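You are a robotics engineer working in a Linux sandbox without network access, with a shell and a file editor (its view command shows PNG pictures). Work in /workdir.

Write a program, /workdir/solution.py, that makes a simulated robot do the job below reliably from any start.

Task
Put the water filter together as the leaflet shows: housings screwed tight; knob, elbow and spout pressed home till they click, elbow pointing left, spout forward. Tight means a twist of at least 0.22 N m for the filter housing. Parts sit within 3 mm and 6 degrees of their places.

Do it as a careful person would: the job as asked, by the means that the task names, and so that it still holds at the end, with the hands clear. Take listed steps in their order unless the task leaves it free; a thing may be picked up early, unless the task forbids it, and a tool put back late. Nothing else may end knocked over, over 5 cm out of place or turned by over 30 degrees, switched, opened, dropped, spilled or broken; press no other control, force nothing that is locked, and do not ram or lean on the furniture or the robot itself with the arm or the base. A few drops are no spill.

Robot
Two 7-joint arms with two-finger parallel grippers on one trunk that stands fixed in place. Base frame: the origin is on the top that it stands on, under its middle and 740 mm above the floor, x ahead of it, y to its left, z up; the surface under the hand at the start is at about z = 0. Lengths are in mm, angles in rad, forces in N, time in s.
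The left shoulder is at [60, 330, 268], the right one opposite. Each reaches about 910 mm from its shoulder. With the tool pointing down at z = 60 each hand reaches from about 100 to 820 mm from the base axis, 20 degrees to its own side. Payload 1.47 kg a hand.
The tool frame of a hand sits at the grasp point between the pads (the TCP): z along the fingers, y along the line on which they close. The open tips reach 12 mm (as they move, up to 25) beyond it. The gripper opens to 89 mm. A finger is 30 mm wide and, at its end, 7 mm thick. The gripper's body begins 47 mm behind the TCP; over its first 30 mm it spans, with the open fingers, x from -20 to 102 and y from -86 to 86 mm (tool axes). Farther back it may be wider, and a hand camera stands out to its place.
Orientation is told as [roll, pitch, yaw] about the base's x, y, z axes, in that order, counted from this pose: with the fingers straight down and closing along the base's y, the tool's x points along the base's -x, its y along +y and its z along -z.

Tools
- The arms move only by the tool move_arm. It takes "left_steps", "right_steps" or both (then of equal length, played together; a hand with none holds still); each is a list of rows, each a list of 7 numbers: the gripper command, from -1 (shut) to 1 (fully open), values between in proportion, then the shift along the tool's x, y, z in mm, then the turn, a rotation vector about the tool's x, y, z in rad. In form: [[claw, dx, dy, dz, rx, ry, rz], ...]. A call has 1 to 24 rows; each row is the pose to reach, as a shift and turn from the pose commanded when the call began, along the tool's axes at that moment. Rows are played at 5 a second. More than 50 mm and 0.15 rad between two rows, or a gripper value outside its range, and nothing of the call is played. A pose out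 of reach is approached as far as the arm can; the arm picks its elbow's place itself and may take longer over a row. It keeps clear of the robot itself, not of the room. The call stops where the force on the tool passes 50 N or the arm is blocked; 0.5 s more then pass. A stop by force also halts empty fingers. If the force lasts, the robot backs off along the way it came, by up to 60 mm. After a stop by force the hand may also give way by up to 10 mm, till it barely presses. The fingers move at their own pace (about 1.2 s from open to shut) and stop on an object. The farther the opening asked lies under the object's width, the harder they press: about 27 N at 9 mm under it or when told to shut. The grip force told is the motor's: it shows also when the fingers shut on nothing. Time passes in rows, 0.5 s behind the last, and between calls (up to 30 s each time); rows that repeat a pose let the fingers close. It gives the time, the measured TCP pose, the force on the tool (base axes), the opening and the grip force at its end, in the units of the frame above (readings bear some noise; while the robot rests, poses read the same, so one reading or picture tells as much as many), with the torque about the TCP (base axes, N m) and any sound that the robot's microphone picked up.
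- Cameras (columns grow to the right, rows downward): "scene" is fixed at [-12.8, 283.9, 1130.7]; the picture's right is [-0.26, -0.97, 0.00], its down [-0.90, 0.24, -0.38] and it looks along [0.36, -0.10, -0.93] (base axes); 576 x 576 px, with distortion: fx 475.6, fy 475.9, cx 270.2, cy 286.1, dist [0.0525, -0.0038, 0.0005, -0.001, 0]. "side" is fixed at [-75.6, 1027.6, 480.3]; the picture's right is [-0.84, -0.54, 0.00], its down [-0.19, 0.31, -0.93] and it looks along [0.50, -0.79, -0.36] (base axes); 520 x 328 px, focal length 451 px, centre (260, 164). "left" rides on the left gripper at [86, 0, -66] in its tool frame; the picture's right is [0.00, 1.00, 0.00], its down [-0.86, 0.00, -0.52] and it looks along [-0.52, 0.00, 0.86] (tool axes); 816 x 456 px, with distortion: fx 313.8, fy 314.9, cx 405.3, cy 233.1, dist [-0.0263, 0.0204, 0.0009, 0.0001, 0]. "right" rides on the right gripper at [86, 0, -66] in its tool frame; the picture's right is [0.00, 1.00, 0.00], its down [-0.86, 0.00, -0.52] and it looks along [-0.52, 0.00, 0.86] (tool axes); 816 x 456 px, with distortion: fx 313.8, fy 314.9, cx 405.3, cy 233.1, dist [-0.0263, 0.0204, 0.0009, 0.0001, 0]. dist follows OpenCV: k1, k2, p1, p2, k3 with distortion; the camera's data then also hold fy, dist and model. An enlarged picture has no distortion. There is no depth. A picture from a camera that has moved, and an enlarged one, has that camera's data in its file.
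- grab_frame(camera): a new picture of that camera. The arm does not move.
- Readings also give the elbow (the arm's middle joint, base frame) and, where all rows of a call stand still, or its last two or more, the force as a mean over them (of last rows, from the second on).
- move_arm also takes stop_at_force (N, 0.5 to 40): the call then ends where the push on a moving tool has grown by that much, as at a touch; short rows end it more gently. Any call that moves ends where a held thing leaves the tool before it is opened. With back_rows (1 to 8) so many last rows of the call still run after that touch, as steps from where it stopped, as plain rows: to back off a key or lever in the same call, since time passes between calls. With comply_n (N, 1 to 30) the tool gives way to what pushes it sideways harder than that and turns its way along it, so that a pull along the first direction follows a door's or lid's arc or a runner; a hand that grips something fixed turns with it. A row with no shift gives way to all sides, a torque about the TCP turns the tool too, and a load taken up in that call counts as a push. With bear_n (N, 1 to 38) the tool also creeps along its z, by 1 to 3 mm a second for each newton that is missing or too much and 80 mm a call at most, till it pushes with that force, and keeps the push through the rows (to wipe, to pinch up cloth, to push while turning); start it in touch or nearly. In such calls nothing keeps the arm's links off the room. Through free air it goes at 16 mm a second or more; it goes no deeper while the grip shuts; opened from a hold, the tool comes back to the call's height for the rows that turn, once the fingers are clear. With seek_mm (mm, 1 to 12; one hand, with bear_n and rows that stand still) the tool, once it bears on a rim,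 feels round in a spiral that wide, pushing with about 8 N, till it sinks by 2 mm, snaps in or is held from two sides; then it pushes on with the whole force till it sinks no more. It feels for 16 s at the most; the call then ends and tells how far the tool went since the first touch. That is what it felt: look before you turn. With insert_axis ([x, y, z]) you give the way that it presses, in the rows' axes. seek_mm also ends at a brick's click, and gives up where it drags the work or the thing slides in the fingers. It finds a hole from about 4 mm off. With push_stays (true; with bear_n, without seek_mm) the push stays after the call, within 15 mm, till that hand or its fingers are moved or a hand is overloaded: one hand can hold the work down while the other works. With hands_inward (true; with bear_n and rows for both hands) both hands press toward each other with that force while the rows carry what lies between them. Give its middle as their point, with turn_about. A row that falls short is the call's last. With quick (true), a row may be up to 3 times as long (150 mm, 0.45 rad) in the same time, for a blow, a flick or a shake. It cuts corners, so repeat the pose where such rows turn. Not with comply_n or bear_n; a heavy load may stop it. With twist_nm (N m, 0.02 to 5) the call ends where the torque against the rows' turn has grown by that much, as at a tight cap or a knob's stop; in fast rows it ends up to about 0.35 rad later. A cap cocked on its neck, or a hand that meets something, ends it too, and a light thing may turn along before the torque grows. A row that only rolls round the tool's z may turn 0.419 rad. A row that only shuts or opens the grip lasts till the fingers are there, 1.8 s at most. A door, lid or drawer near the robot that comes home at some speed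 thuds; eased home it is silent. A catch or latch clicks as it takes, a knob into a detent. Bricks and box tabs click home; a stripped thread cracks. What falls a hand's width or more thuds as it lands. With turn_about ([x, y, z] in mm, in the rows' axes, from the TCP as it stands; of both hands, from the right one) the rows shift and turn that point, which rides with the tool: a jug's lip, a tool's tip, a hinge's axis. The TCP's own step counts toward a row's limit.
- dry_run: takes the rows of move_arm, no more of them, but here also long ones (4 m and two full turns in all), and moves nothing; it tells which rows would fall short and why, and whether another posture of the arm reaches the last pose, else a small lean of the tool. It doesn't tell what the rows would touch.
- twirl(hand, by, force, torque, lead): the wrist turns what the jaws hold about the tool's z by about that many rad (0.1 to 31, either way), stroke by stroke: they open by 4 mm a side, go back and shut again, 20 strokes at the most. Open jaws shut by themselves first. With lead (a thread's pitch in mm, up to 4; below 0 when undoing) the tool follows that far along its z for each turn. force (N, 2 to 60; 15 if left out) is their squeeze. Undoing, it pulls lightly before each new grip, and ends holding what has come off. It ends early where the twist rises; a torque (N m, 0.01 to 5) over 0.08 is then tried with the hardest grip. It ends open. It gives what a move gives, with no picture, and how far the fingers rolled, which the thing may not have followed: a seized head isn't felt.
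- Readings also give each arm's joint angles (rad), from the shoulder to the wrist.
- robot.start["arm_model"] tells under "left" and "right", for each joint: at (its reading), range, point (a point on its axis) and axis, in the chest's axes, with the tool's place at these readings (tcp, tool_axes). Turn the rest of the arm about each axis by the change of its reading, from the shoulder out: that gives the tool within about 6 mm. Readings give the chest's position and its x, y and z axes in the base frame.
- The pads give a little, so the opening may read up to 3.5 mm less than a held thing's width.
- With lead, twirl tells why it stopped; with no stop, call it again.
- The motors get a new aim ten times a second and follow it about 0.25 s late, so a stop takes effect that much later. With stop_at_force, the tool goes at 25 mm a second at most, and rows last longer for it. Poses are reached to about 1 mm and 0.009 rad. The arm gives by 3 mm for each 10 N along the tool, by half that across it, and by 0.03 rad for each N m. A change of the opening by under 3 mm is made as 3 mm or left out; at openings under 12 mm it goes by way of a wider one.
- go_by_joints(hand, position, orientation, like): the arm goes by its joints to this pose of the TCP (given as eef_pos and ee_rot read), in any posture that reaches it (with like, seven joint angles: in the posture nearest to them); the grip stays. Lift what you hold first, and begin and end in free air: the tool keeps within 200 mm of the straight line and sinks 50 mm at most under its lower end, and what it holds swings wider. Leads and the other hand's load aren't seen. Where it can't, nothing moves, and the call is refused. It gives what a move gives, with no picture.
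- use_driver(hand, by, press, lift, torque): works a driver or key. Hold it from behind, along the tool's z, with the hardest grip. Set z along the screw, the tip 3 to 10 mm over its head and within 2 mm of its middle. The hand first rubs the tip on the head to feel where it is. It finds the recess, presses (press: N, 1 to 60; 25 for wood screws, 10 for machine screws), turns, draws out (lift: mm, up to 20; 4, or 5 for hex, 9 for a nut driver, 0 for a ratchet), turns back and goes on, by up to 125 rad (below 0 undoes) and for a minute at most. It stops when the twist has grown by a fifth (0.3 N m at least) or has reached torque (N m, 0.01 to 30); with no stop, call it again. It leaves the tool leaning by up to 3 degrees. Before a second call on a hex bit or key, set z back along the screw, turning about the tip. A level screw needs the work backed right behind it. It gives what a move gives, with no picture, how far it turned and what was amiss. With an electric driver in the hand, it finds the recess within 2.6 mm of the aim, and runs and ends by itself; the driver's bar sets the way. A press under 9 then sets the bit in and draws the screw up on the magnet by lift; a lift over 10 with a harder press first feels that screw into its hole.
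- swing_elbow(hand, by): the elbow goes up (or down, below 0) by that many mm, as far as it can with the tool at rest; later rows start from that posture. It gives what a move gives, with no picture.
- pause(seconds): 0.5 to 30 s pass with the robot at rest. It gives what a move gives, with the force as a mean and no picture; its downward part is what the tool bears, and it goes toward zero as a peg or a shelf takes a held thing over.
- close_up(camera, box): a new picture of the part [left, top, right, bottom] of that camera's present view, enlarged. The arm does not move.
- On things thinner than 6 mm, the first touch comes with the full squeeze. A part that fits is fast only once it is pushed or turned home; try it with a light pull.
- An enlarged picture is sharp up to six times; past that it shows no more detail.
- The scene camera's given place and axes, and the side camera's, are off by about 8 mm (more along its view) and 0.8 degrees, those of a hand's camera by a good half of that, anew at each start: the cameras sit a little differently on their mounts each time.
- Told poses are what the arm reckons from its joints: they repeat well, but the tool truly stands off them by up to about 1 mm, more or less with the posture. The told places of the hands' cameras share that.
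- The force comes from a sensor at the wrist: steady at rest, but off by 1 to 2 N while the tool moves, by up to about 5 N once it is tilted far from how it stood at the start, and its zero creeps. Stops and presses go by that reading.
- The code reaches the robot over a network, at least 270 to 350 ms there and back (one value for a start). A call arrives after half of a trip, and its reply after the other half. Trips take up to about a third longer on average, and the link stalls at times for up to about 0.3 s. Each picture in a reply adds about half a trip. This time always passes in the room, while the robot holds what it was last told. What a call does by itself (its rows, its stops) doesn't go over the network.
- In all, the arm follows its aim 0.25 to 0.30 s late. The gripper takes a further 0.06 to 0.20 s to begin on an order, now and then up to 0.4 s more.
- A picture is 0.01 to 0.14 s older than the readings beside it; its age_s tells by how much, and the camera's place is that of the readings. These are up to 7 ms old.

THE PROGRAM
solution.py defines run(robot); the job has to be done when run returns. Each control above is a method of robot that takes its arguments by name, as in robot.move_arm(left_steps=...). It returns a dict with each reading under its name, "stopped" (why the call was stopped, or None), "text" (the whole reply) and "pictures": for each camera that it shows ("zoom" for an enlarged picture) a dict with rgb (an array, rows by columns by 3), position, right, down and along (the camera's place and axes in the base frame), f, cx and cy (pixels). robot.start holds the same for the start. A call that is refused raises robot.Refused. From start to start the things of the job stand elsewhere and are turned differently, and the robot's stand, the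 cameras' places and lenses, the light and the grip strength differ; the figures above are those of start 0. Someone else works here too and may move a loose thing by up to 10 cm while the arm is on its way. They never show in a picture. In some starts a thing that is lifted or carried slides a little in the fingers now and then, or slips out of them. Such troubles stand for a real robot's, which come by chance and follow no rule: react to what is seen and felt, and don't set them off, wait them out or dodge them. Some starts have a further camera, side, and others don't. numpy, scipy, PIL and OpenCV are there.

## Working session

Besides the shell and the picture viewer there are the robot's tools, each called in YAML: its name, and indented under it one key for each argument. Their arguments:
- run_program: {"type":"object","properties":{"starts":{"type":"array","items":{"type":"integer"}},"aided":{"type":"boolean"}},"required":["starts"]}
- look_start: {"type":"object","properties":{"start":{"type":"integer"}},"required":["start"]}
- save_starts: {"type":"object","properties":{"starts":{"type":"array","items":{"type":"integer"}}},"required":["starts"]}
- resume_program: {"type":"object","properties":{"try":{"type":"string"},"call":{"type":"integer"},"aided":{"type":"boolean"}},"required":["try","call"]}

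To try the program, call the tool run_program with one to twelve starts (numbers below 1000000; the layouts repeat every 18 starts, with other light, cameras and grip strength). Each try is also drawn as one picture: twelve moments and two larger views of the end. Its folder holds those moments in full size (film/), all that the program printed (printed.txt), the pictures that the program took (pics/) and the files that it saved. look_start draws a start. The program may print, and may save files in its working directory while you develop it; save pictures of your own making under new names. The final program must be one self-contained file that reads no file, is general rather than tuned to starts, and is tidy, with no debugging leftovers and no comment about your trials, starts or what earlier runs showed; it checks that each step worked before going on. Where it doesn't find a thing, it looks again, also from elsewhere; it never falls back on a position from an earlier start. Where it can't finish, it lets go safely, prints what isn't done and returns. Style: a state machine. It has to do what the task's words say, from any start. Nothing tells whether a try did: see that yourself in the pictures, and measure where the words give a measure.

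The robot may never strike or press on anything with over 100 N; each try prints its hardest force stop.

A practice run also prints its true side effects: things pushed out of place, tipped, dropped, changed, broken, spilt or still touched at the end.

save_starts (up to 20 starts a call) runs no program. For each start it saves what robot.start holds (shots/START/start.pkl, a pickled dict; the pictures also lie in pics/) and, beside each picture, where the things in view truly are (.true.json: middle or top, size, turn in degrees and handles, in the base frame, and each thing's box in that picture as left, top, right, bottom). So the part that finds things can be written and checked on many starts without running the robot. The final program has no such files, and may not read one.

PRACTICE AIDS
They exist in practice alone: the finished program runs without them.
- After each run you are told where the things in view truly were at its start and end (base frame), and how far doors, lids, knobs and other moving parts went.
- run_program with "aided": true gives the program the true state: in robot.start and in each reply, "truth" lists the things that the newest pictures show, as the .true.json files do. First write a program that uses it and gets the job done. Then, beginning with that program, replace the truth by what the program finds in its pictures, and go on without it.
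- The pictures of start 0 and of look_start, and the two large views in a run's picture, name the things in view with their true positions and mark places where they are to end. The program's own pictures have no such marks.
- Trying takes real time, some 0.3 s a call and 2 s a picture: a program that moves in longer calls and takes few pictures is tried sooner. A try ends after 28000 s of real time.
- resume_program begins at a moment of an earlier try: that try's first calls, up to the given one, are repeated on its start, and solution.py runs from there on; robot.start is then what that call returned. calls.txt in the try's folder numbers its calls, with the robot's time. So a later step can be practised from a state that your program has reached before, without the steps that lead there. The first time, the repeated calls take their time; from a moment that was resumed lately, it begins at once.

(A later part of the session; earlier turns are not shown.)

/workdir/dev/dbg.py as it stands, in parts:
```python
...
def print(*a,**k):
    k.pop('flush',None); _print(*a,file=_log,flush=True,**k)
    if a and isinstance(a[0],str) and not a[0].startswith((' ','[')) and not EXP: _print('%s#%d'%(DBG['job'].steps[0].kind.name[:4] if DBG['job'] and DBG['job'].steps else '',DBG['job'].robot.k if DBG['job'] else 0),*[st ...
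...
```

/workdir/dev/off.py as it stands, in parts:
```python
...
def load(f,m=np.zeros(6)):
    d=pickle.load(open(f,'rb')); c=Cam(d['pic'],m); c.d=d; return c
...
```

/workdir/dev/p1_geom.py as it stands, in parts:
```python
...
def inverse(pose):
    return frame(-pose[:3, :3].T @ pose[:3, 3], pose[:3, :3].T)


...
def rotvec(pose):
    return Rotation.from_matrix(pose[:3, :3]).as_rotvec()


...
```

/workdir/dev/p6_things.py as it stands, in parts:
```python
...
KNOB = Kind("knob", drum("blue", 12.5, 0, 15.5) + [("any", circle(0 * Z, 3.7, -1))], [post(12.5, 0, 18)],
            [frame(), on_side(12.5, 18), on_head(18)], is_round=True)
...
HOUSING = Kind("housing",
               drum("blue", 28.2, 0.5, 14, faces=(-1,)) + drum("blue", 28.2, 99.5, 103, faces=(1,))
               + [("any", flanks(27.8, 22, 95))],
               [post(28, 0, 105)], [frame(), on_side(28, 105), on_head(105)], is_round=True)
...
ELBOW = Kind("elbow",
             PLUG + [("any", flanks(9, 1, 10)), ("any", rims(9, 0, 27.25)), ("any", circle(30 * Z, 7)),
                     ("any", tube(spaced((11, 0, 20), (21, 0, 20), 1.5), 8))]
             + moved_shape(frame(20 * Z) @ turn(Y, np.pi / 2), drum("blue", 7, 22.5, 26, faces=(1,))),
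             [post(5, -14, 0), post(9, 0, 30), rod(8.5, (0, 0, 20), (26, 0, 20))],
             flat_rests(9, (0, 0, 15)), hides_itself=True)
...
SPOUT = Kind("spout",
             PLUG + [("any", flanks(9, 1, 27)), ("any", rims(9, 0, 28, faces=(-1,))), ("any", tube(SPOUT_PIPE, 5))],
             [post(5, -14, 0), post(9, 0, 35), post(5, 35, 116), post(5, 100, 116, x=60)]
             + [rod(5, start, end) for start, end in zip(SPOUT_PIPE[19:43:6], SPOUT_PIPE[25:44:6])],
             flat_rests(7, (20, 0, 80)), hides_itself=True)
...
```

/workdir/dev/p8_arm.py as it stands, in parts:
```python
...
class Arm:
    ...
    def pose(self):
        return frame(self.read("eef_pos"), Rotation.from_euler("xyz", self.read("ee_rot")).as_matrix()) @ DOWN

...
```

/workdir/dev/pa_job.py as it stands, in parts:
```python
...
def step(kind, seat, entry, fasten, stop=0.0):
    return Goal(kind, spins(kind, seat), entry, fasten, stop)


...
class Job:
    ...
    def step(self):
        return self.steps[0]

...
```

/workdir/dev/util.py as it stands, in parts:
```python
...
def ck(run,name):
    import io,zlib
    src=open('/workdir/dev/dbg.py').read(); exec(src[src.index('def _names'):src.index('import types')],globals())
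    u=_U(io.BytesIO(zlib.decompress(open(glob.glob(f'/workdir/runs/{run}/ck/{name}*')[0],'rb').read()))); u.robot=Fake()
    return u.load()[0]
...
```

```bash
cd /workdir/dev; sed -n 361,710p pa_job.py
```

```text
    def look_from(self, arm, x, y, z, yaw, slant):
        self.travel(arm, looking_from((x, y * arm.side, z), yaw * arm.side, slant))

    def look_over(self, arm, stations):
        views = []
        for station in stations:
            self.look_from(arm, *station)
            if not self.holds(arm) and arm.opening < FULL_OPENING - 3:
                arm.set_opening(FULL_OPENING)
            views.append(self.look(arm))
        self.park(arm)
        return views

    def find_again(self, thing, view, spread, least=0.33):
        """Refine a thing's pose from a close view."""
        found = fit_middle(thing.kind, thing.pose, spread, [view.behind(self.room.covers(without=[thing]))])
        if found.merit < least:
            self.room.mistrust(thing)
            self.trouble, thing.is_sure = thing.middle, False
            raise Setback(f"the {thing.kind.name} is not where it was")
        thing.pose = found.pose

    def find_host(self, way):
        """Look at what is to take the part; it may be off by this way."""
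        host = self.host
        if host.kind is HOLDER:
            view = self.look(self.arm, box_corners(host.skin.min(0) - 15, host.skin.max(0) + 15))
            self.find_again(host, view, (way, way, 2, 0, 0, 0), least=0.2)
        elif host.kind is not FLOOR:
            host.pose = levelled(host.pose)
            self.find_again(host, self.look(self.arm), (way, way, 2, 0.01, 0.01, way / 200), least=0.3)

    def measure_hold(self):
        """See how the part sits in the fingers; it may have slid or swung between them."""
        kind, pinch, tool = self.part.kind, frame(self.grip.point), self.arm.pose
        start = tool @ self.held @ pinch
        view = self.arm.look(np.r_[apply(tool @ self.held, kind.skin), apply(raised(tool @ self.held, -12), kind.skin)])
        closing = tool[:3, 1]
        level = unit(np.cross(closing, Z))
        shape, axes = moved_shape(inverse(pinch), kind.shape), np.c_[level, closing, np.cross(level, closing)]
        twist = 0 if kind.is_round else 0.08
        found = fit(shape, start, (4, 1.5, 6, 0.04, 0.1, twist), [view], axes)
        for drop in (0, 14) if found.merit < 0.55 else ():
            other = fit(shape, raised(start, -drop), (7, 1.5, 10, 0.04, 0.35, twist), [view], axes)
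            found = other if other.merit > found.merit + 0.07 else found
        if found.merit > 0.15:
            self.held = inverse(tool) @ found.pose @ inverse(pinch)

    # ---- The states ----

    def on_calibrate(self):
        """Take both arms out of the way, and see how their cameras sit on the hands."""
        for arm in sorted(self.arms, key=lambda arm: -arm.pose[2, 3]):
            self.park(arm)
        for arm in self.arms:
            arm.set_opening(FULL_OPENING)
            views = []
            for station in STATIONS[-2:]:
                self.look_from(arm, *station)
                views += [arm.look(apply(arm.pose, box_corners((-16, 44 * side, -25), (16, 59 * side, 13))))
                          for side in (1, -1)]
            found = fit_mount(views, arm.opening)
            if found.merit > 0.5:
                arm.mount = found.pose
            self.park(arm)
        return State.SURVEY

    def on_survey(self):
        """Look for the filter and the parts that it still lacks: where something went wrong, then all over."""
        parts = [goal.kind for goal in self.steps[self.held is not None:]]
        needed = {self.step.kind} if self.setbacks else set(parts)
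        views = []
        for stations in ([], STATIONS, FURTHER_STATIONS):
            if stations:
                for arm in sorted(self.arms, key=lambda arm: arm is not self.arm):
                    views += self.look_over(arm, stations)
            elif self.trouble is not None:
                views += self.look_round(self.trouble, 270)
            if views:
                self.room.survey(views, parts, self.step)
                if self.is_base_known() and all(len(self.room.all(kind)) >= parts.count(kind) for kind in needed):
                    break
        self.trouble = None
        if not self.is_base_known():
            raise Setback("the base is not to be seen")
        return State.CARRY if self.held is not None else State.MAKE_ROOM

    def on_make_room(self):
        """Decide whether the base has to be slid a little, so that the hands have room and reach for every step."""
        base = self.room.base
        if base.kind is not BASE or self.shift is not None:
            return State.INSPECT
        others = Solids(self.room.covers(without=[base]))
        shifts = [shift for shift in SHIFTS if not shift.any() or others.gap(base.skin + shift) > 5]
        has_room = functools.lru_cache(None)(lambda *shift: self.has_room(frame(shift) @ base.pose))
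        shift = next((shift for reserve in (7, 0) for shift in shifts
                      if has_room(*shift) and has_room(*(shift + reserve * X))), SHIFTS[0])
        solids = self.room.solids(without=[base])
        if shift.any() and self.take_up((self.rate_pick(arm, grip, base, solids)[0], arm, grip, base, base.pose)
                                        for arm in self.arms for grip in GRIPS[BASE]):
            self.shift = shift
            return State.APPROACH
        return State.INSPECT

    def on_inspect(self):
        """Have a close look at the step's parts where it matters how they lie and that is not sure."""
        for part in self.room.all(self.step.kind):
            if not part.is_sure:
                views = self.look_round(part.middle, 170, box_corners(part.skin.min(0) - 30, part.skin.max(0) + 30))
                if views and not self.room.find_closely(part, views, self.step):
                    self.trouble = part.middle
                    raise Setback(f"the {part.kind.name} is not where it was")
        return State.CHOOSE

    def on_choose(self):
        """Choose the part, the arm and the grip: straight to the seat if it can be, else to a better place first."""
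        kind, base = self.step.kind, self.room.base
        parts, self.misfits = self.room.all(kind), 0
        for self.part in parts:
            if self.is_fastened() and self.is_placed(self.part.pose):
                self.room.things.remove(self.part)
                return self.next_step()
            if self.has_entered(self.part.pose):
                options = []
                for arm, grip in itertools.product(self.arms, GRIPS[kind]):
                    if grip.is_straight or kind is not HOUSING:
                        merit, place = self.best_destination(arm, grip, self.part, [(base, self.step)])[:2]
                        turned = inverse(self.step.places[0]) @ place
                        pose = self.seat @ turned if kind.is_round else self.part.pose.copy()
                        pose[:3, 3] = self.part.pose[:3, 3]
                        options.append((merit - 5 * self.failures[arm, grip], arm, grip, self.part, pose))
                if self.take_up(options):
                    return State.APPROACH
        picks = [(*self.rate_pick(arm, grip, part, self.room.solids(without=[part])), arm, grip, part)
                 for part in parts for arm in self.arms for grip in GRIPS[kind]]
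        picks = sorted((pick for pick in picks if pick[0] > -np.inf), key=lambda pick: -pick[0])
        destinations = {(part, arm): self.destinations(part, arm) for *_, arm, _, part in picks}
        for stage in range(4):
            choices, options = {key: next(lists, []) for key, lists in destinations.items()}, []
            for merit, pose, arm, grip, part in picks:
                if sum(option[0] > merit + AMPLE + 9 - grip.cost for option in options) < 3:
                    options.append((merit + self.best_destination(arm, grip, part, choices[part, arm])[0],
                                    arm, grip, part, pose))
            if self.take_up(options):
                return State.APPROACH
        self.trouble = parts[0].middle if parts else self.trouble
        raise Setback(f"there is no room to take the {kind.name}" if parts else f"no {kind.name} is to be seen")

    def on_approach(self):
        """Come down to the part in two stages, finding it anew at each."""
        part, arm = self.part, self.arm
        twist = 0.15 if not part.kind.is_round or abs(part.pose[2, 2]) < 0.9 else 0.0
        self.trouble = part.middle
        self.travel(arm, self.grip.lookout(part.kind, part.pose))
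        arm.set_opening(self.grip.width + SPARE)
        view = arm.look(box_corners(part.skin.min(0) - 15, part.skin.max(0) + 15))
        self.find_again(part, view, (10, 10, 3, 0.03, 0.03, twist))
        self.go(backed(part.pose @ self.grip.tool, self.grip.way_out(part.kind)))
        self.find_again(part, arm.look(part.skin), (4, 4, 3, 0.04, 0.04, twist / 2), least=0.28)
        return State.GRIP

    def on_grip(self):
        arm, part = self.arm, self.part
        goal = part.pose @ self.grip.tool
        self.go(backed(goal, self.grip.way_out(part.kind) - 6))
        if self.lower(goal, 6, 4):
            if distance(arm.pose, goal) > 4:
                raise Setback(f"the fingers met something on the way to the {part.kind.name}")
            self.go(raised(arm.aim, 0.5))
        arm.set_opening(0)
        self.held = inverse(self.grip.tool)
        self.check_hold()
        if part is self.room.base:
            return State.DRAG
        self.room.things.remove(part)
        if self.has_entered(part.pose):
            self.host, self.goal = self.room.base, self.step
            self.place = max(self.step.places, key=lambda place: (self.host.pose @ place)[:3, 0] @ part.pose[:3, 0])
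            if not part.kind.is_round:
                self.go(self.over_place(self.height_left()), step=2)
            return self.step.fasten
        self.go(raised(arm.aim, 20), step=8)
        self.go(raised(arm.aim, 35))
        return State.CARRY

    def on_drag(self):
        self.go(frame(self.shift) @ self.arm.aim, step=3)
        self.let_go()
        self.go(raised(self.arm.aim, 50))
        self.host = self.room.base
        self.host.pose = frame(self.shift) @ self.host.pose
        self.find_host(12)
        return State.INSPECT

    def on_carry(self):
        """Bring the part over its seat; one that has twice failed to go in is put down, to be taken anew."""
        self.carry(itertools.islice(self.destinations(self.part, self.arm), int(self.misfits >= 2), None))
        return State.ALIGN

    def on_align(self):
        """Find the host and the part in the fingers, from high up and again just over the place."""
        for way, height in ((12, 12), (3, 4)):
            self.find_host(way)
            self.measure_hold()
            self.go(self.over_place(self.goal.entry + height))
        return self.goal.fasten

    def on_press(self):
        """Press the knob, elbow or spout home till it clicks: in the fingers or, if it slips in them, from above."""
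        kind = self.part.kind
        self.insert(3)
        if self.push_home(17, 3) or self.push_home(24, 1):
            return State.RELEASE
        if kind is not SPOUT:
            self.poise_over(self.seat[:3, 3] + (kind.skin[:, 2].max() + 2) * Z)
            self.push_home(32, 11)
            self.go(raised(self.arm.aim, 10))
        return State.RELEASE

    def on_drop(self):
        """Let the seal fall round the boss, then push it down with a finger on either side."""
        self.misfits += 1
        self.lower(self.over_place(self.goal.stop), 4, 2)
        if self.height_left() > self.goal.stop + 8:
            raise Setback("the seal does not come down to the boss")
        astride = frame((self.host.pose @ self.place)[:3, :3] @ -self.grip.point * (1, 1, 0)) @ self.over_place(6.5)
        self.held = None
        self.arm.set_opening(15)
        self.go(raised(self.arm.aim, 26))
        self.go(raised(astride, 32))
        self.arm.set_opening(52)
        self.lower(astride, 14, 2.5)
        if self.arm.aim[2, 3] > astride[2, 3] + 4:
            raise Setback("the seal does not go down round the boss")
        return State.RELEASE

    def on_slide(self):
        """Lower a cartridge down its spigot, or a part into a holder, till it stands."""
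        self.insert(2)
        if not self.lower(raised(self.arm.aim, -10), 4, 1.2):
            raise Setback(f"the {self.part.kind.name} met nothing to stand on")
        return State.RELEASE

    def on_screw(self):
        """Set the housing on its thread, turn it down stroke by stroke, then tighten it in small steps."""
        arm = self.arm
        self.insert(9)
        self.lower(raised(arm.aim, -8), 4, 1.2)
        if not self.grip.is_straight:
            self.part.pose = arm.pose @ self.held
            self.room.things.append(self.part)
            self.let_go()
            return State.CHOOSE
        start = frame((arm.pose @ self.held)[:3, 3], levelled(self.host.pose @ self.place)[:3, :3]) @ self.grip.tool
        self.held, turned = inverse(self.grip.tool), 0.0
        while turned < 22:
            arm.set_opening(self.grip.width + 10)
            arm.go(raised(start, -self.LEAD * min(turned, 13)))
            zero = arm.read("torque")[2]
            arm.set_opening(0)
            self.check_hold()
            before = arm.pose
            stopped = arm.play([(0, 0, self.LEAD * angle, 0, 0, angle) for angle in np.linspace(0, STROKE, 9)[1:]],
                               bear_n=4, twist_nm=0.1)
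            stroke = rotvec(inverse(before) @ arm.pose)[2]
            turned += stroke
            if stopped and stroke < STROKE - 0.3:
                self.is_tight = self.tighten(zero)
                if self.is_tight:
                    return State.RELEASE
                turned += 0.35
        raise Setback("the housing does not get tight")

    def on_set_down(self):
        if not self.lower(self.over_place(-8), 4, 1.5):
            raise Setback(f"the {self.part.kind.name} met nothing to stand on")
        return State.RELEASE

    def on_release(self):
        self.let_go()
        self.part.pose, self.part.is_sure = self.host.pose @ self.place, True
        self.room.things.append(self.part)
        self.go(raised(self.arm.aim, 35))
        if self.goal is self.step:
            return State.VERIFY
        self.setbacks += 1
        return State.CHOOSE if self.setbacks <= self.MOST_SETBACKS else State.GIVE_UP

    def on_verify(self):
        """See that the part sits in its place; one that does but is still loose is taken again."""
        part = self.part
        view = self.arm.look(box_corners(part.skin.min(0) - 10, part.skin.max(0) + 10))
        self.find_again(part, view, (3, 3, 5, 0.08, 0.08, 0.15 * (not part.kind.is_round)), least=0.25)
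        if not self.is_placed(part.pose) or not self.is_fastened():
            self.trouble = part.middle
            raise Setback(f"the {part.kind.name} is not home")
        self.room.things.remove(part)
        return self.next_step()

    def next_step(self):
        base = self.room.base
        base.kind = self.room.assembly = with_part(base.kind, self.steps.pop(0))
        self.setbacks, self.trouble, self.is_tight = 0, None, False
        self.sounds.clear()
        self.failures.clear()
        return State.INSPECT if self.steps else State.PARK

    def on_recover(self):
        """Get the hand clear; try again with a part that is still well held, else look at things anew."""
        arm = self.arm
        if self.setbacks > self.MOST_SETBACKS:
            return State.GIVE_UP
        if self.held is not None:
            pose = arm.pose @ self.held
            if self.has_lost_part() or self.part is self.room.base or self.has_entered(pose):
                self.trouble = pose[:3, 3] * (1, 1, 0) + 20 * Z
                self.let_go()
        elif self.part and self.grip and distance(arm.pose, self.part.pose @ self.grip.tool) < 40:
            self.let_go()
        if arm.pose[2, 3] < 240:
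            arm.go(raised(arm.aim, 40))
        return State.CARRY if self.held is not None and self.is_base_known() else State.SURVEY

    def on_give_up(self):
        """Put down what is held."""
        print("Not done:", ", ".join(goal.kind.name for goal in self.steps))
        if self.held is not None:
            if not self.has_lost_part() and not self.has_entered(self.arm.pose @ self.held):
                with contextlib.suppress(Setback, self.robot.Refused):
                    self.carry(choice for choice in self.destinations(self.part, self.arm)
                               if choice and choice[0][0].kind is FLOOR)
                self.arm.go(raised(self.arm.aim, -self.arm.aim[2, 3]), step=4, stop_at_force=4)
            self.let_go()
        return State.PARK

    def on_park(self):
        for arm in self.arms:
            self.park(arm)
        return State.DONE


def run(robot):
    Job(robot).run()
```

```bash
cd /workdir/dev; cat util.py; cat k.sh ck.sh lg.sh sh.py ed.py; cat x2.py; ls ../runs | tail -20; df -h /workdir | tail -1
```

```text
import pickle,glob,json,sys,os,time
np.set_printoptions(precision=2,suppress=True,linewidth=170)
CA_=Rotation.from_matrix(np.array([[0,1,0],[-.8562,0,-.5167],[-.5167,0,.8562]]).T).as_matrix()
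def mount_(m): return frame([86.5,0,-66.8],CA_)@frame(m[:3],Rotation.from_rotvec(m[3:]).as_matrix())
MR=np.array([-0.71,-0.6,-6.1,-5.8e-3,-.85e-3,2.44e-3]); ML=np.array([-4.4,3.7,3.0,4.6e-3,-6e-3,-.7e-3])
def oldview(f,m):
    d=pickle.load(open(f,'rb')); v=View(d['pic'],frame(*d['pose'])@mount_(m)); v.d=d; return v
def overlay(v,items,scale=1):
    im=np.ascontiguousarray(cv2.resize(v.rgb,None,fx=scale,fy=scale)[:,:,::-1])
    for shape,pose in items:
        for e in edges_of(shape,pose,[v],np.eye(3)):
            off,con=e.nearest(1.)
            for p,o,c,s in zip(e.pixels,off,con,e.scale):
                cv2.circle(im,tuple(int(x) for x in ((p+.5)*scale-.5)*16),16,(0,255,0) if c>.5 and abs(o)<max(1.1,.5*s) else (0,0,255),-1,cv2.LINE_AA,4)
    return im
def sheet(ims,cols,w,out='/workdir/pics/a.png'):
    ims=[cv2.resize(i,(w,int(i.shape[0]*w/i.shape[1])),interpolation=cv2.INTER_AREA) for i in ims]
    H=max(i.shape[0] for i in ims); ims=[cv2.copyMakeBorder(i,0,H-i.shape[0],0,0,0) for i in ims]
    while len(ims)%cols: ims.append(ims[0]*0)
    cv2.imwrite(out,np.vstack([np.hstack(ims[i:i+cols]) for i in range(0,len(ims),cols)]))
RUNS={int(f.split('start')[1].split('/')[0]):f for f in sorted(glob.glob('/workdir/runs/01[56]_start*/survey.pkl'))}
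def truth(s):
    th={}
    for f in sorted(glob.glob(f'/workdir/shots/{s%18}/pics/*.true.json')):
        for t in json.load(open(f))['things']:
            if 'size' in t: th[(t['name'],tuple(t['centre']))]=t
    return list(th.values())
def mview(d,pose):
    v=View(dict(d),pose); v.d=d; return v
def residuals(shape,pose,views,reach=1.,names=None):
    for i,(c,f) in enumerate(shape):
        E=edges_of([(c,f)],pose,views,np.eye(3))
        if not E: print(i,c,'none'); continue
        o,k=(np.concatenate(x) for x in zip(*[(lambda r:(r[0]/e.scale,r[1]))(e.nearest(reach)) for e in E]))
        g=k>.5
        print(i,c,len(o),'found %.2f'%g.mean(),'off %.2f +- %.2f'%(np.median(o[g]),1.48*np.median(abs(o[g]-np.median(o[g])))) if g.any() else '')
def survey(s):
    M=pickle.load(open('/workdir/dev/mounts.pkl','rb')); V=[]
    for d in pickle.load(open(RUNS[s],'rb')):
        if d['zoom']: continue
        v=mview(d,d['pose']@M[s,d['hand']]); v.covers=[Solids(moved(d['pose'],finger_solids(d['opening'])))]; V.append(v)
    return V
def view9(f,h='right'):
    M=pickle.load(open('/workdir/dev/mounts.pkl','rb')); d=pickle.load(open(f,'rb')); v=View(d['pic'],frame(*d['pose'])@M[9,h]); v.d=d; v.tool=frame(*d['pose'])
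    v.covers=[Solids(moved(v.tool,finger_solids(d.get('opening') or 89)))]; return v
def pp(r): return '%s rot %s sup %.2f n %d'%(r.pose[:3,3],np.degrees(Rotation.from_matrix(r.pose[:3,:3]).as_euler('xyz')),r.support,r.count)
def tune(make,par,jobs,steps=(1.,.5,.25),sig=.2):
    def score(p,refit=True):
        sh=make(*p); s=0
        for j in jobs:
            r=fit(sh,j[1],j[2],[j[0]],grain=.35)
            E=edges_of(sh,r.pose,[j[0]],np.eye(3)); o,k=(np.concatenate(x) for x in zip(*[(lambda r:(r[0]/e.scale,r[1]))(e.nearest(1.)) for e in E]))
            s+=np.mean(np.clip(k,0,1)*np.exp(-(o/sig)**2))
        return s/len(jobs)
    par=list(par); best=score(par)
    for st in steps:
        for i in range(len(par)):
            for sg in (1,-1):
                while True:
                    q=list(par); q[i]+=sg*st; s=score(q)
                    if s>best+1e-3: best,par=s,q
                    else: break
    print(par,best); return par
class Fake: Refused=KeyError
def ck(run,name):
    import io,zlib
    src=open('/workdir/dev/dbg.py').read(); exec(src[src.index('def _names'):src.index('import types')],globals())
    u=_U(io.BytesIO(zlib.decompress(open(glob.glob(f'/workdir/runs/{run}/ck/{name}*')[0],'rb').read()))); u.robot=Fake()
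    return u.load()[0]
def views_of(f):
    V=[]
    for d in pickle.load(open(f,'rb')) if isinstance(f,str) else f:
        if 'jpg' in d: d['rgb']=cv2.imdecode(d['jpg'],1)
        v=View(d,d['pose'])
        for c in d['covers']: s=Solids.__new__(Solids); s.__dict__.update(c); v.covers.append(s)
        V.append(v)
    return V
def fitdata(run,n):
    d=pickle.load(open(f'/workdir/runs/{run}/ck/f{n:03d}.pk','rb')); d['views']=views_of(d['views']); return d
from scipy.optimize import least_squares
def fits(run):
    st=None;out=[]
    for l in open(f'/workdir/runs/{run}/log.txt'):
        if l.startswith('['): w=l.split(); st=(w[3],w[4],w[5] if len(w)>5 else '',int(w[0][1:]))
        m=re.match(r'\s+fit (\d+) (\w+) m(\S+)',l)
        if m: out.append((int(m[1]),m[2],float(m[3]),*st))
    return out
def tune2(make,par,jobs,steps=(1.,.5,.25),sig=.35,names=None):
    def one(sh,j):
        E=edges_of(sh,j[1],j[0],np.eye(3))
        if not E: return 0
        o,k=(np.concatenate(x) for x in zip(*[(lambda r:(r[0]/e.scale,r[1]))(e.nearest(1.)) for e in E]))
        return np.mean(np.clip(k,0,1)*np.exp(-(o/sig)**2))
    def refit(sh):
        for j in jobs: j[1]=fit(sh,j[3],j[2],j[0],grain=.35).pose
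    def score(p): sh=make(*p); return np.mean([one(sh,j) for j in jobs])
    par=list(par); jobs=[[*j,j[1]] for j in jobs]
    for st in steps:
        refit(make(*par)); best=score(par); print(np.round(par,2),'%.3f'%best)
        for i in range(len(par)):
            for sg in (1,-1):
                while True:
                    q=list(par); q[i]+=sg*st; s=score(q)
                    if s>best+5e-4: best,par=s,q
                    else: break
    refit(make(*par)); print(np.round(par,2),'%.3f'%score(par)); sh=make(*par)
    R=[fit(sh,j[1],(4,4,5,.03,.03,.0),j[0]) for j in jobs]
    print(' merit',[round(r.merit,2) for r in R]); print(' dz',[round(r.pose[2,3]-j[3][2,3],1) for r,j in zip(R,jobs)])
    return par
def jobs_for(word,z_of,runs=('023_start0','023_start5'),states=('APPROACH','VERIFY')):
    J=[]
    for run in runs:
        F=fits(run)
        for i,f in enumerate(F):
            if f[5]==word and f[3] in states and f[1]=='find_again' and f[2]>.25 and (i+1==len(F) or F[i+1][6]!=f[6]):
                d=fitdata(run,f[0]); P=d['pose'].copy(); z=z_of(P)
                if z is None: continue
                if P[2,2]>.9: P=raised(levelled(P),z)
                else:
                    mid=apply(P,(0,0,52)); P=frame((*mid[:2],z))@turn(Z,np.arctan2(P[1,2],P[0,2]))@turn(Y,np.pi/2)@frame((0,0,-52))
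                J.append([d['views'],P,(8,8,.6,.004,.004,.03*(P[2,2]<.9))])
    return J
#!/bin/bash
# run an offline test with all final pieces
export OMP_NUM_THREADS=1 OPENBLAS_NUM_THREADS=1; ulimit -v 2500000
cd /workdir/dev; t=$1; shift; cat $(LC_ALL=C ls p[0-9a-z]_*.py) util.py $t > /tmp/k_$$.py; timeout 500 python3 -u /tmp/k_$$.py "$@"; rm /tmp/k_$$.py
#!/bin/bash
# ck.sh run call_STATE [experiment.py] : build solution.py that resumes from a checkpoint
cd /workdir/dev; f=$(ls ../runs/$1/ck/$2*.pkl | head -1); echo $f
echo "CK=(${2%%_*},'$(base64 -w0 $f)')" > /tmp/ck_data.py; ./b.sh /tmp/ck_data.py $3
#!/bin/bash
# condensed log: lg.sh run [from-regex]
sed -n "/${2:-.}/,\$p" /workdir/runs/$1/log.txt | sed -E 's/ +/ /g; s/stopped in row ([0-9]+) \([a-z]+ hand\): the force on the tool changed.*muc/TOUCH\1/; s/move_arm //; s/\[ /[/g; s/stop_at_force/saf/' | cut -c1-170
import sys,cv2,numpy as np,glob
# sh.py run cols width ids...
d=sys.argv[1]; cols=int(sys.argv[2]); w=int(sys.argv[3]); ims=[]
for a in sys.argv[4:]:
    f=f'/workdir/runs/{d}/f{int(a):03d}.jpg' if a.isdigit() else glob.glob(f'/workdir/runs/{d}/{a}')[0]
    i=cv2.imread(f); i=cv2.resize(i,(w,int(i.shape[0]*w/i.shape[1])),interpolation=cv2.INTER_AREA); cv2.putText(i,a[-20:],(4,16),0,.5,(0,255,255),1); ims.append(i)
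H=max(i.shape[0] for i in ims); ims=[cv2.copyMakeBorder(i,0,H-i.shape[0],0,0,0) for i in ims]
while len(ims)%cols: ims.append(ims[0]*0)
cv2.imwrite('/workdir/pics/a.png',np.vstack([np.hstack(ims[i:i+cols]) for i in range(0,len(ims),cols)]))
def sub(f,a,b,n=1):
    s=open(f).read(); assert a in s,(f,a); open(f,'w').write(s.replace(a,b,n))
def method(f,name,new,cls_indent='    '):
    import re
    s=open(f).read()
    m=re.search(r'^%sdef %s\(.*?(?=^\n*%s(def |@|# ----)|^\n*(def |class |@|# ----|[A-Z])|\Z)'%(cls_indent,name,cls_indent),s,re.S|re.M); assert m,(f,name)
    open(f,'w').write(s[:m.start()]+(new.strip('\n')+'\n' if new.strip() else '')+(s[m.end():] if new.strip() else s[m.end():].lstrip('\n')))
def _run(robot):
    spy=Spy(robot); J=Job(spy); DBG['job']=J
    for arm in sorted(J.arms,key=lambda a:-a.pose[2,3]): J.park(arm)
    J.room.table=1; J.room.things=[]
    out=[]; rng=np.random.default_rng(1)
    for a in J.arms:
        J.arm=a; J.travel(a,looking_from((480,100*a.side,430),0,0))
        o=[b for b in J.arms if b is not a][0]
        for i in range(130):
            tgt=[o.linkage.shoulder*(1,1,0),np.zeros(3),a.linkage.shoulder*(1,1,0)][0 if i%13<7 else 1 if i%13<10 else 2]
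            d=turn(Z,rng.uniform(-.3,1.1)*a.side if i%13<7 else rng.uniform(-.9,.9) if i%13<10 else rng.uniform(-1.4,1.4))[:3,0]
            z=rng.choice([40,100,200,350]); R=turn(Z,np.pi+rng.uniform(-2,2)-a.side*.6*(i%13<7))@turn(Y,rng.choice([0,0,.3,-.3,.6,-.6]))@DOWN
            A=frame(tgt+330*d+z*Z)@R; B=frame(tgt+60*d+z*Z)@R
            rows=[[1,*c[:3,3],*rotvec(c)] for c in (inverse(a.aim)@A,inverse(a.aim)@B)]
            try: r=spy.dry_run(**{a.name+'_steps':rows})['text']
            except spy.Refused as e: r='REF %s'%e
            out.append((a.name,A,B,r))
        J.park(a)
    pickle.dump(out,open('probe.pkl','wb')); _save(J,State.PARK)
019_start8
020_start8
021_start8
022_start8
023_start0
023_start5
024_start19
024_start20
024_start21
024_start22
024_start24
024_start25
024_start28
024_start29
024_start30
024_start31
024_start32
024_start33
025_start30
026_start30
/dev/vda        252G  4.8G   77G   6% /
```

```bash
cd /workdir/dev; cat tp.py t17.py; python3 - <<E
import json,glob
f=sorted(glob.glob('../shots/1/pics/*scene*true.json'))[0]
for q in json.load(open(f)) if isinstance(json.load(open(f)),list) else json.load(open(f))['things']: print({k:v for k,v in q.items() if k not in('box',)})
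E
```

```text
# planner on the surveyed layouts
def layout(s):
    f=Fake(); f.start=pickle.load(open(f'/workdir/shots/{s}/start.pkl','rb')); J=Job(f); R=J.room
    if s in RUNS:
        fn=f'/tmp/room{s}.pkl'; kinds={k.name:k for k in [WALL,LEAFLET,BASE,TRAY,HOLDER]+[st.kind for st in STEPS]}
        if not os.path.exists(fn):
            R.survey(survey(s),[st.kind for st in STEPS],STEPS[0]); pickle.dump((R.table,[(t.kind.name,t.pose) for t in R.things]),open(fn,'wb'))
        R.table,th=pickle.load(open(fn,'rb')); R.things=[Thing(kinds[n],p) for n,p in th]
    for a in J.arms:
        g=frame(a.linkage.shoulder*(1,1,0)+400*Z)@turn(Z,1.45*a.side)@frame(380*X)@turn(Z,np.pi)@DOWN
        a.readings[a.name+'_joint angles']=a.linkage.solve(g)[0][0]
    J.park=lambda a:None
    return J
if __name__=='__main__':
  for s in map(int,sys.argv[1:]):
    J=layout(s); t0=time.time(); print('==',s,end=' ')
    k=J.room.all(KNOB)[0]; q=[t for t in truth(s) if 'knob' in t['name']][0]; k.pose=frame(np.subtract(q['centre'],(0,0,9)))
    if J.on_make_room() is State.APPROACH: print('SHIFT',J.shift,J.arm.name,end=' '); J.room.base.pose=frame(J.shift)@J.room.base.pose
    print('%.0fs'%(time.time()-t0),end=' ')
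    while J.steps:
        try: J.on_choose()
        except Setback as e: print('\n   !!',e); J.next_step(); continue
        m,_=J.rate_pick(J.arm,J.grip,J.part,J.room.solids(without=[J.part])); d='%s %s c%.0f %.0f/'%(J.part.kind.name[:4],J.arm.name[0],J.grip.cost,m+J.grip.cost)
        for ch in J.destinations(J.part,J.arm):
            r=J.best_destination(J.arm,J.grip,J.part,ch)
            if r[0]>-np.inf: break
        print(d+'%.0f'%(r[0]+J.grip.cost),end='; ')
        if r[3] is not J.step:
            J.part.pose=r[2].pose@r[1]; print('REST',J.part.pose[:3,3].round(),J.part.pose[2,2].round(),end='; '); J.setbacks+=1
            if J.setbacks<3: continue
        elif J.part.kind is HOUSING and not J.grip.is_straight: J.part.pose=raised(J.seat,7); continue
        J.room.things.remove(J.part); J.next_step()
    print('%.0fs'%(time.time()-t0))
import resource
def newroom():
    return Room([post(70,0,330,60,y) for y in (330,-330)]+[post(60,z-60,z+60,x,y) for x,y,z in ((-13,284,1130),)])
for s in map(int,sys.argv[1:]):
    V=survey(s) if s in RUNS else None
    if not V: continue
    R=newroom(); t=time.process_time(); R.survey(V,[g.kind for g in STEPS],STEPS[0])
    T=truth(s); out=[]
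    for th in R.things:
        c=[(np.linalg.norm(th.middle-q['centre'])) for q in T if q['name'].endswith(th.kind.name)]
        out.append('%s%s:%s'%(th.kind.name[:4],'' if th.is_sure else '?','%.0f'%min(c) if c else '-'))
    print(s,len(V),'t%.0f'%(time.process_time()-t),'rss',resource.getrusage(0).ru_maxrss//1000,' '.join(out))
{'name': 'water filter base', 'centre': [375.0, -284.0, 31.0], 'size': [330.0, 126.0, 62.0], 'yaw': 24.0, 'tilt': 0, 'foot_top_z': [0.0, 62.0]}
{'name': 'rubber seal', 'centre': [140.0, 114.0, 15.0], 'size': [58.0, 58.0, 5.0], 'yaw': -3.0, 'tilt': 0, 'foot_top_z': [12.0, 17.0]}
{'name': 'sediment cartridge', 'centre': [333.0, -8.0, 47.0], 'size': [38.0, 38.0, 86.0], 'yaw': -3.0, 'tilt': 0, 'foot_top_z': [4.0, 90.0]}
{'name': 'rubber seal', 'centre': [240.0, 108.0, 15.0], 'size': [58.0, 58.0, 5.0], 'yaw': -3.0, 'tilt': 0, 'foot_top_z': [12.0, 17.0]}
{'name': 'carbon cartridge', 'centre': [152.0, 46.0, 47.0], 'size': [38.0, 38.0, 86.0], 'yaw': -108.0, 'tilt': 0, 'foot_top_z': [4.0, 90.0]}
{'name': 'rubber seal', 'centre': [340.0, 102.0, 15.0], 'size': [58.0, 58.0, 5.0], 'yaw': -3.0, 'tilt': 0, 'foot_top_z': [12.0, 17.0]}
{'name': 'mineral cartridge', 'centre': [233.0, -2.0, 47.0], 'size': [38.0, 38.0, 86.0], 'yaw': -3.0, 'tilt': 0, 'foot_top_z': [4.0, 90.0]}
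{'name': 'filter housing', 'centre': [33.0, -543.0, 28.0], 'size': [56.0, 56.0, 105.0], 'yaw': -103.0, 'tilt': 90, 'foot_top_z': [0.0, 56.0]}
{'name': 'filter housing', 'centre': [258.0, -577.0, 57.0], 'size': [56.0, 56.0, 105.0], 'yaw': -6.0, 'tilt': 0, 'foot_top_z': [4.0, 109.0]}
{'name': 'filter housing', 'centre': [357.0, -587.0, 57.0], 'size': [56.0, 56.0, 105.0], 'yaw': -6.0, 'tilt': 0, 'foot_top_z': [4.0, 109.0]}
{'name': 'filter spout', 'centre': [344.0, -712.0, 88.0], 'size': [18.0, 74.0, 165.0], 'yaw': -6.0, 'tilt': 2, 'foot_top_z': [4.0, 172.0]}
{'name': 'inlet elbow', 'centre': [247.0, -679.0, 28.0], 'size': [35.0, 18.0, 44.0], 'yaw': 84.0, 'tilt': 0, 'foot_top_z': [6.0, 50.0]}
{'name': 'flow knob', 'centre': [109.0, -617.0, 13.0], 'size': [25.0, 25.0, 18.0], 'yaw': 92.0, 'tilt': 0, 'foot_top_z': [4.0, 22.0]}
{'name': 'water filter leaflet', 'centre': [530.0, 97.0, 133.0], 'size': [420.0, 193.0, 265.0], 'yaw': -87.0, 'tilt': 0, 'foot_top_z': [0.0, 265.0]}
{'name': 'cartridge tray', 'centre': [237.0, 53.0, 6.0], 'size': [240.0, 320.0, 12.0], 'yaw': -93.0, 'tilt': 0, 'foot_top_z': [0.0, 12.0]}
{'name': 'checked napkin', 'centre': [30.0, -919.0, 17.0], 'corners': [[49.0, -808.0, 2.0], [-30.0, -808.0, 3.0], [3.0, -995.0, 3.0], [98.0, -957.0, 11.0]], 'top_z': 54.0, 'own_corners': [[-23.0, -916.0, 25.0], [39.0, -1007.0, 3.0], [6.0, -961.0, 32.0], [-30.0, -808.0, 3.0]], 'lies_open': 0.19}
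```

```bash
cd /workdir/dev; python3 sh.py 024_start20 2 700 69 70 75 76 105 106; ./lg.sh 024_start20 | grep -n -E "fit (69|70|75|76|105|106) "
```

```text
249: fit 69 find_again m0.51 n77 moved [-0.6 1.1 1.6] [-0.1 0.3 -0. ] -> [358. -479. 52.5] [179.7 0.2 60. ]
250: fit 70 find_again m0.54 n79 moved [-0.2 -0.6 1.2] [0. 0.1 -0. ] -> [357.8 -479.6 53.7] [179.8 0.2 60. ]
266: fit 75 find_again m0.46 n73 moved [-3.6 -3.7 0.2] [0.1 0. 0.1] -> [346.4 -497.7 32.1] [0. 89.9 90.1]
267: fit 76 find_again m0.47 n73 moved [0.2 0. -0.4] [0.2 0. 0.1] -> [346.5 -497.7 31.6] [0. 89.6 90.2]
325: fit 105 find_again m0.51 n76 moved [-0.7 0.2 0.8] [-0.2 0.1 0. ] -> [349.3 -493.8 57.2] [-0.1 0.2 15. ]
326: fit 106 find_again m0.56 n82 moved [-0.2 0.1 1.3] [0. -0.5 0. ] -> [349.1 -493.7 58.5] [-0.2 -0.3 15. ]
```

View /workdir/pics/a.png

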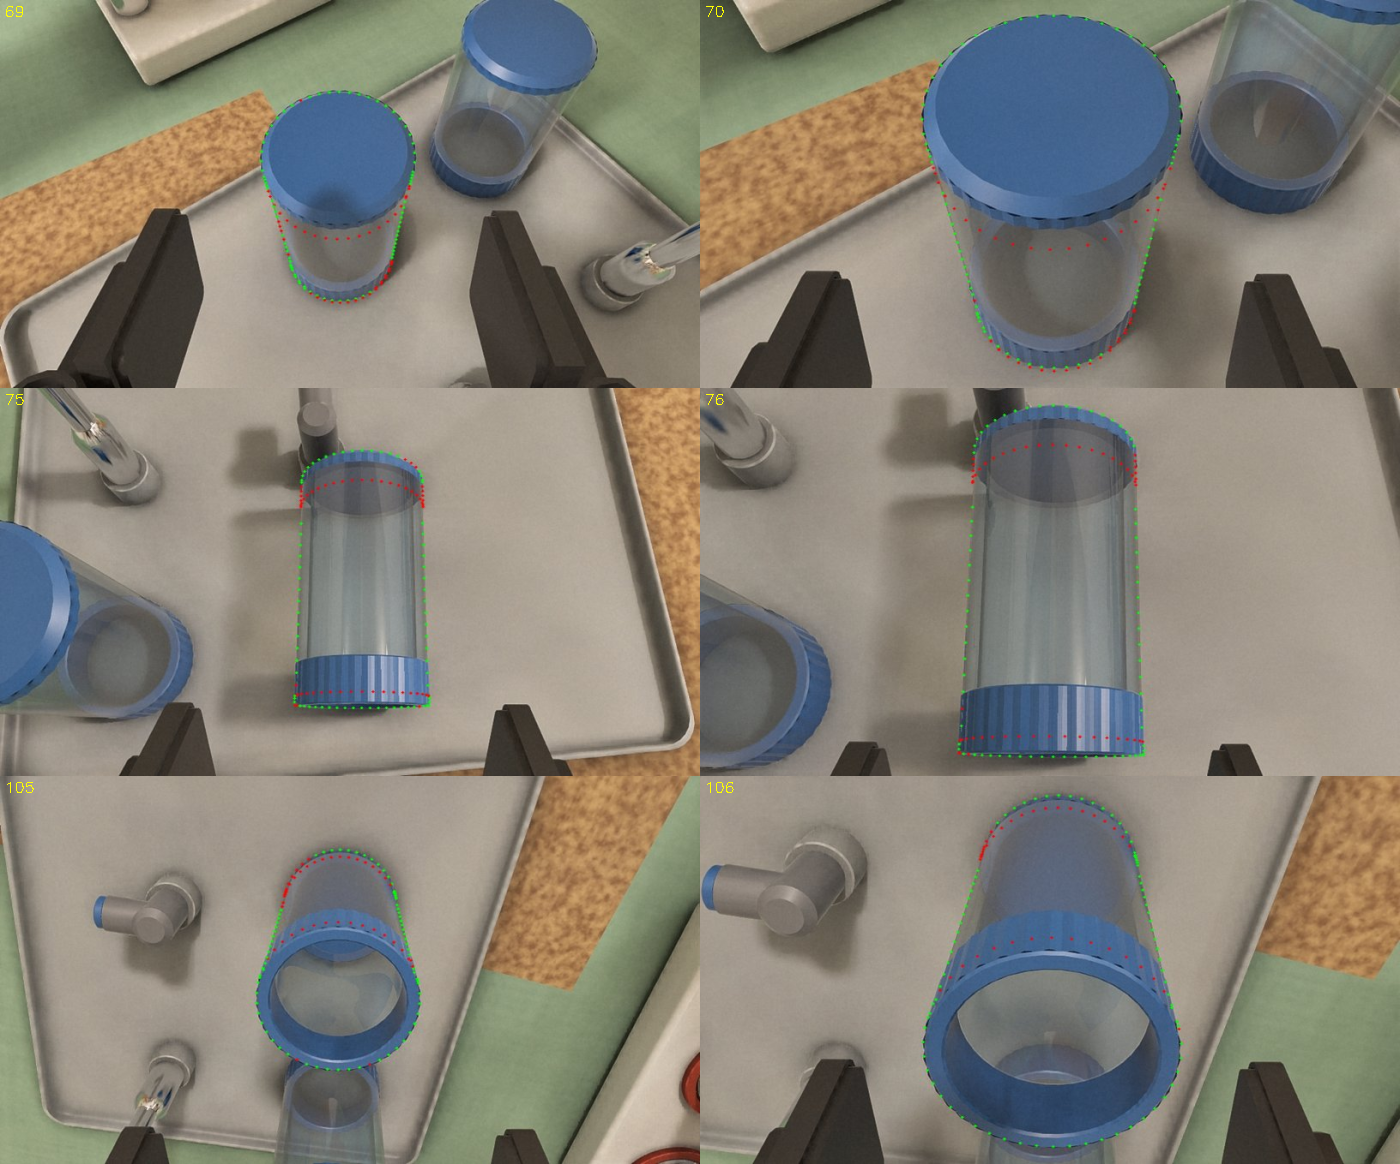

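```bash
cd /workdir/dev; cat > t20.py <<'E'
for run in ('024_start28','024_start29','024_start19','024_start33'):
    for f in sorted(glob.glob(f'/workdir/runs/{run}/ck/*.pkl'),key=lambda f:int(os.path.basename(f).split('_')[0])):
        n=os.path.basename(f)[:-4]
        if n.split('_')[1] in('PRESS','SLIDE','SCREW','GRIP'):
            J=ck(run,n); a=J.arm
            if J.step.kind in (SPOUT,ELBOW,KNOB,HOUSING):
                d=a.pose@inverse(a.aim)
                print(run[-2:],n,J.step.kind.name[:5],a.name[0],a.pose[:3,3]-a.aim[:3,3],np.degrees(rotvec(d)))
E
./k.sh t20.py | head -90
```

```text
28 94_GRIP knob r [0. 0. 0.] [0. 0. 0.]
28 112_PRESS knob r [-0.55  0.35  0.27] [-0.13  0.3  -0.02]
28 327_GRIP housi r [0. 0. 0.] [0. 0. 0.]
28 343_SCREW housi r [-0.24  0.16 -0.41] [ 0.2  -0.14  0.22]
28 355_GRIP housi r [0. 0. 0.] [0. 0. 0.]
28 358_SCREW housi r [-0.31  0.16  0.15] [ 0.35  0.22 -0.08]
28 425_GRIP housi r [0. 0. 0.] [0. 0. 0.]
28 441_SCREW housi r [-0.13 -0.32  0.5 ] [-0.17 -0.03  0.01]
28 453_GRIP housi r [0. 0. 0.] [0. 0. 0.]
28 456_SCREW housi r [-0.11 -0.05  0.18] [ 0.   -0.03  0.07]
28 513_GRIP housi r [0. 0. 0.] [0. 0. 0.]
28 531_SCREW housi r [-0.28 -0.48 -0.26] [0.34 0.06 0.01]
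28 549_SCREW housi r [ 0.29 -0.1   0.28] [-0.06 -0.03  0.15]
28 561_GRIP housi r [0. 0. 0.] [0. 0. 0.]
28 564_SCREW housi r [ 0.29 -0.2  -0.46] [ 0.18  0.18 -0.18]
28 624_GRIP elbow r [0. 0. 0.] [0. 0. 0.]
28 640_SLIDE elbow r [-0.38 -0.12  0.13] [-0.18 -0.32 -0.  ]
28 654_GRIP elbow r [0. 0. 0.] [0. 0. 0.]
28 671_PRESS elbow r [-0.08 -0.35 -0.69] [0.16 0.13 0.18]
28 689_GRIP spout r [0. 0. 0.] [0. 0. 0.]
28 705_PRESS spout r [ 0.25 -0.3   0.45] [ 0.25  0.14 -0.06]
29 95_GRIP knob r [0. 0. 0.] [0. 0. 0.]
29 113_PRESS knob r [ 0.63 -0.15 -0.37] [ 0.17 -0.13  0.03]
29 333_GRIP housi r [0. 0. 0.] [0. 0. 0.]
29 349_SCREW housi r [-0.11  0.    0.06] [0.28 0.18 0.12]
29 413_GRIP housi r [0. 0. 0.] [0. 0. 0.]
29 430_SCREW housi r [0.74 0.12 0.49] [-0.07  0.16  0.07]
29 442_GRIP housi r [0. 0. 0.] [0. 0. 0.]
29 445_SCREW housi r [ 0.04 -0.17 -0.3 ] [ 0.16  0.21 -0.11]
29 508_GRIP housi r [0. 0. 0.] [0. 0. 0.]
29 524_SCREW housi r [-0.87  0.05 -0.55] [0.12 0.22 0.11]
29 537_GRIP housi r [0. 0. 0.] [0. 0. 0.]
29 540_SCREW housi r [ 0.14 -0.26  0.19] [ 0.11 -0.11 -0.05]
29 609_GRIP elbow r [0. 0. 0.] [0. 0. 0.]
29 627_PRESS elbow r [ 0.56 -0.8  -0.29] [ 0.08 -0.32  0.23]
29 644_GRIP spout r [0. 0. 0.] [0. 0. 0.]
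29 660_PRESS spout r [-0.23  0.32  0.  ] [ 0.14 -0.09  0.11]
29 729_PRESS spout r [0.65 1.   0.16] [-0.04  0.11  0.19]
19 88_GRIP knob r [0. 0. 0.] [0. 0. 0.]
19 106_PRESS knob r [ 0.68 -0.15 -0.41] [ 0.07 -0.04 -0.27]
19 380_GRIP housi r [0. 0. 0.] [0. 0. 0.]
19 396_SCREW housi r [0.25 0.46 0.51] [ 0.1   0.06 -0.24]
19 408_GRIP housi r [0. 0. 0.] [0. 0. 0.]
19 411_SCREW housi r [-0.33  0.08  0.02] [-0.08  0.05 -0.17]
19 470_GRIP housi r [0. 0. 0.] [0. 0. 0.]
19 487_SCREW housi r [-0.02 -0.13 -0.24] [ 0.21 -0.07 -0.32]
19 499_GRIP housi r [0. 0. 0.] [0. 0. 0.]
19 502_SCREW housi r [ 0.5   0.19 -0.04] [-0.03 -0.09 -0.38]
19 566_GRIP housi r [0. 0. 0.] [0. 0. 0.]
19 583_SCREW housi r [-0.93 -0.05 -0.35] [-0.34 -0.11  0.13]
19 601_SCREW housi r [0.42 0.63 0.23] [0.11 0.07 0.01]
19 613_GRIP housi r [0. 0. 0.] [0. 0. 0.]
19 616_SCREW housi r [-0.26 -0.41 -0.26] [-0.05  0.3  -0.07]
19 677_GRIP elbow r [0. 0. 0.] [0. 0. 0.]
19 693_SLIDE elbow r [-0.3   0.47  0.04] [ 0.3  -0.09 -0.05]
19 706_GRIP elbow r [0. 0. 0.] [0. 0. 0.]
19 722_PRESS elbow r [-0.09 -0.3   0.69] [0.01 0.19 0.43]
19 740_GRIP spout r [0. 0. 0.] [0. 0. 0.]
19 756_PRESS spout r [ 0.31 -0.47 -0.15] [-0.15 -0.27 -0.24]
33 89_GRIP knob r [0. 0. 0.] [0. 0. 0.]
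33 107_PRESS knob r [0.39 0.18 0.71] [0.05 0.08 0.18]
```

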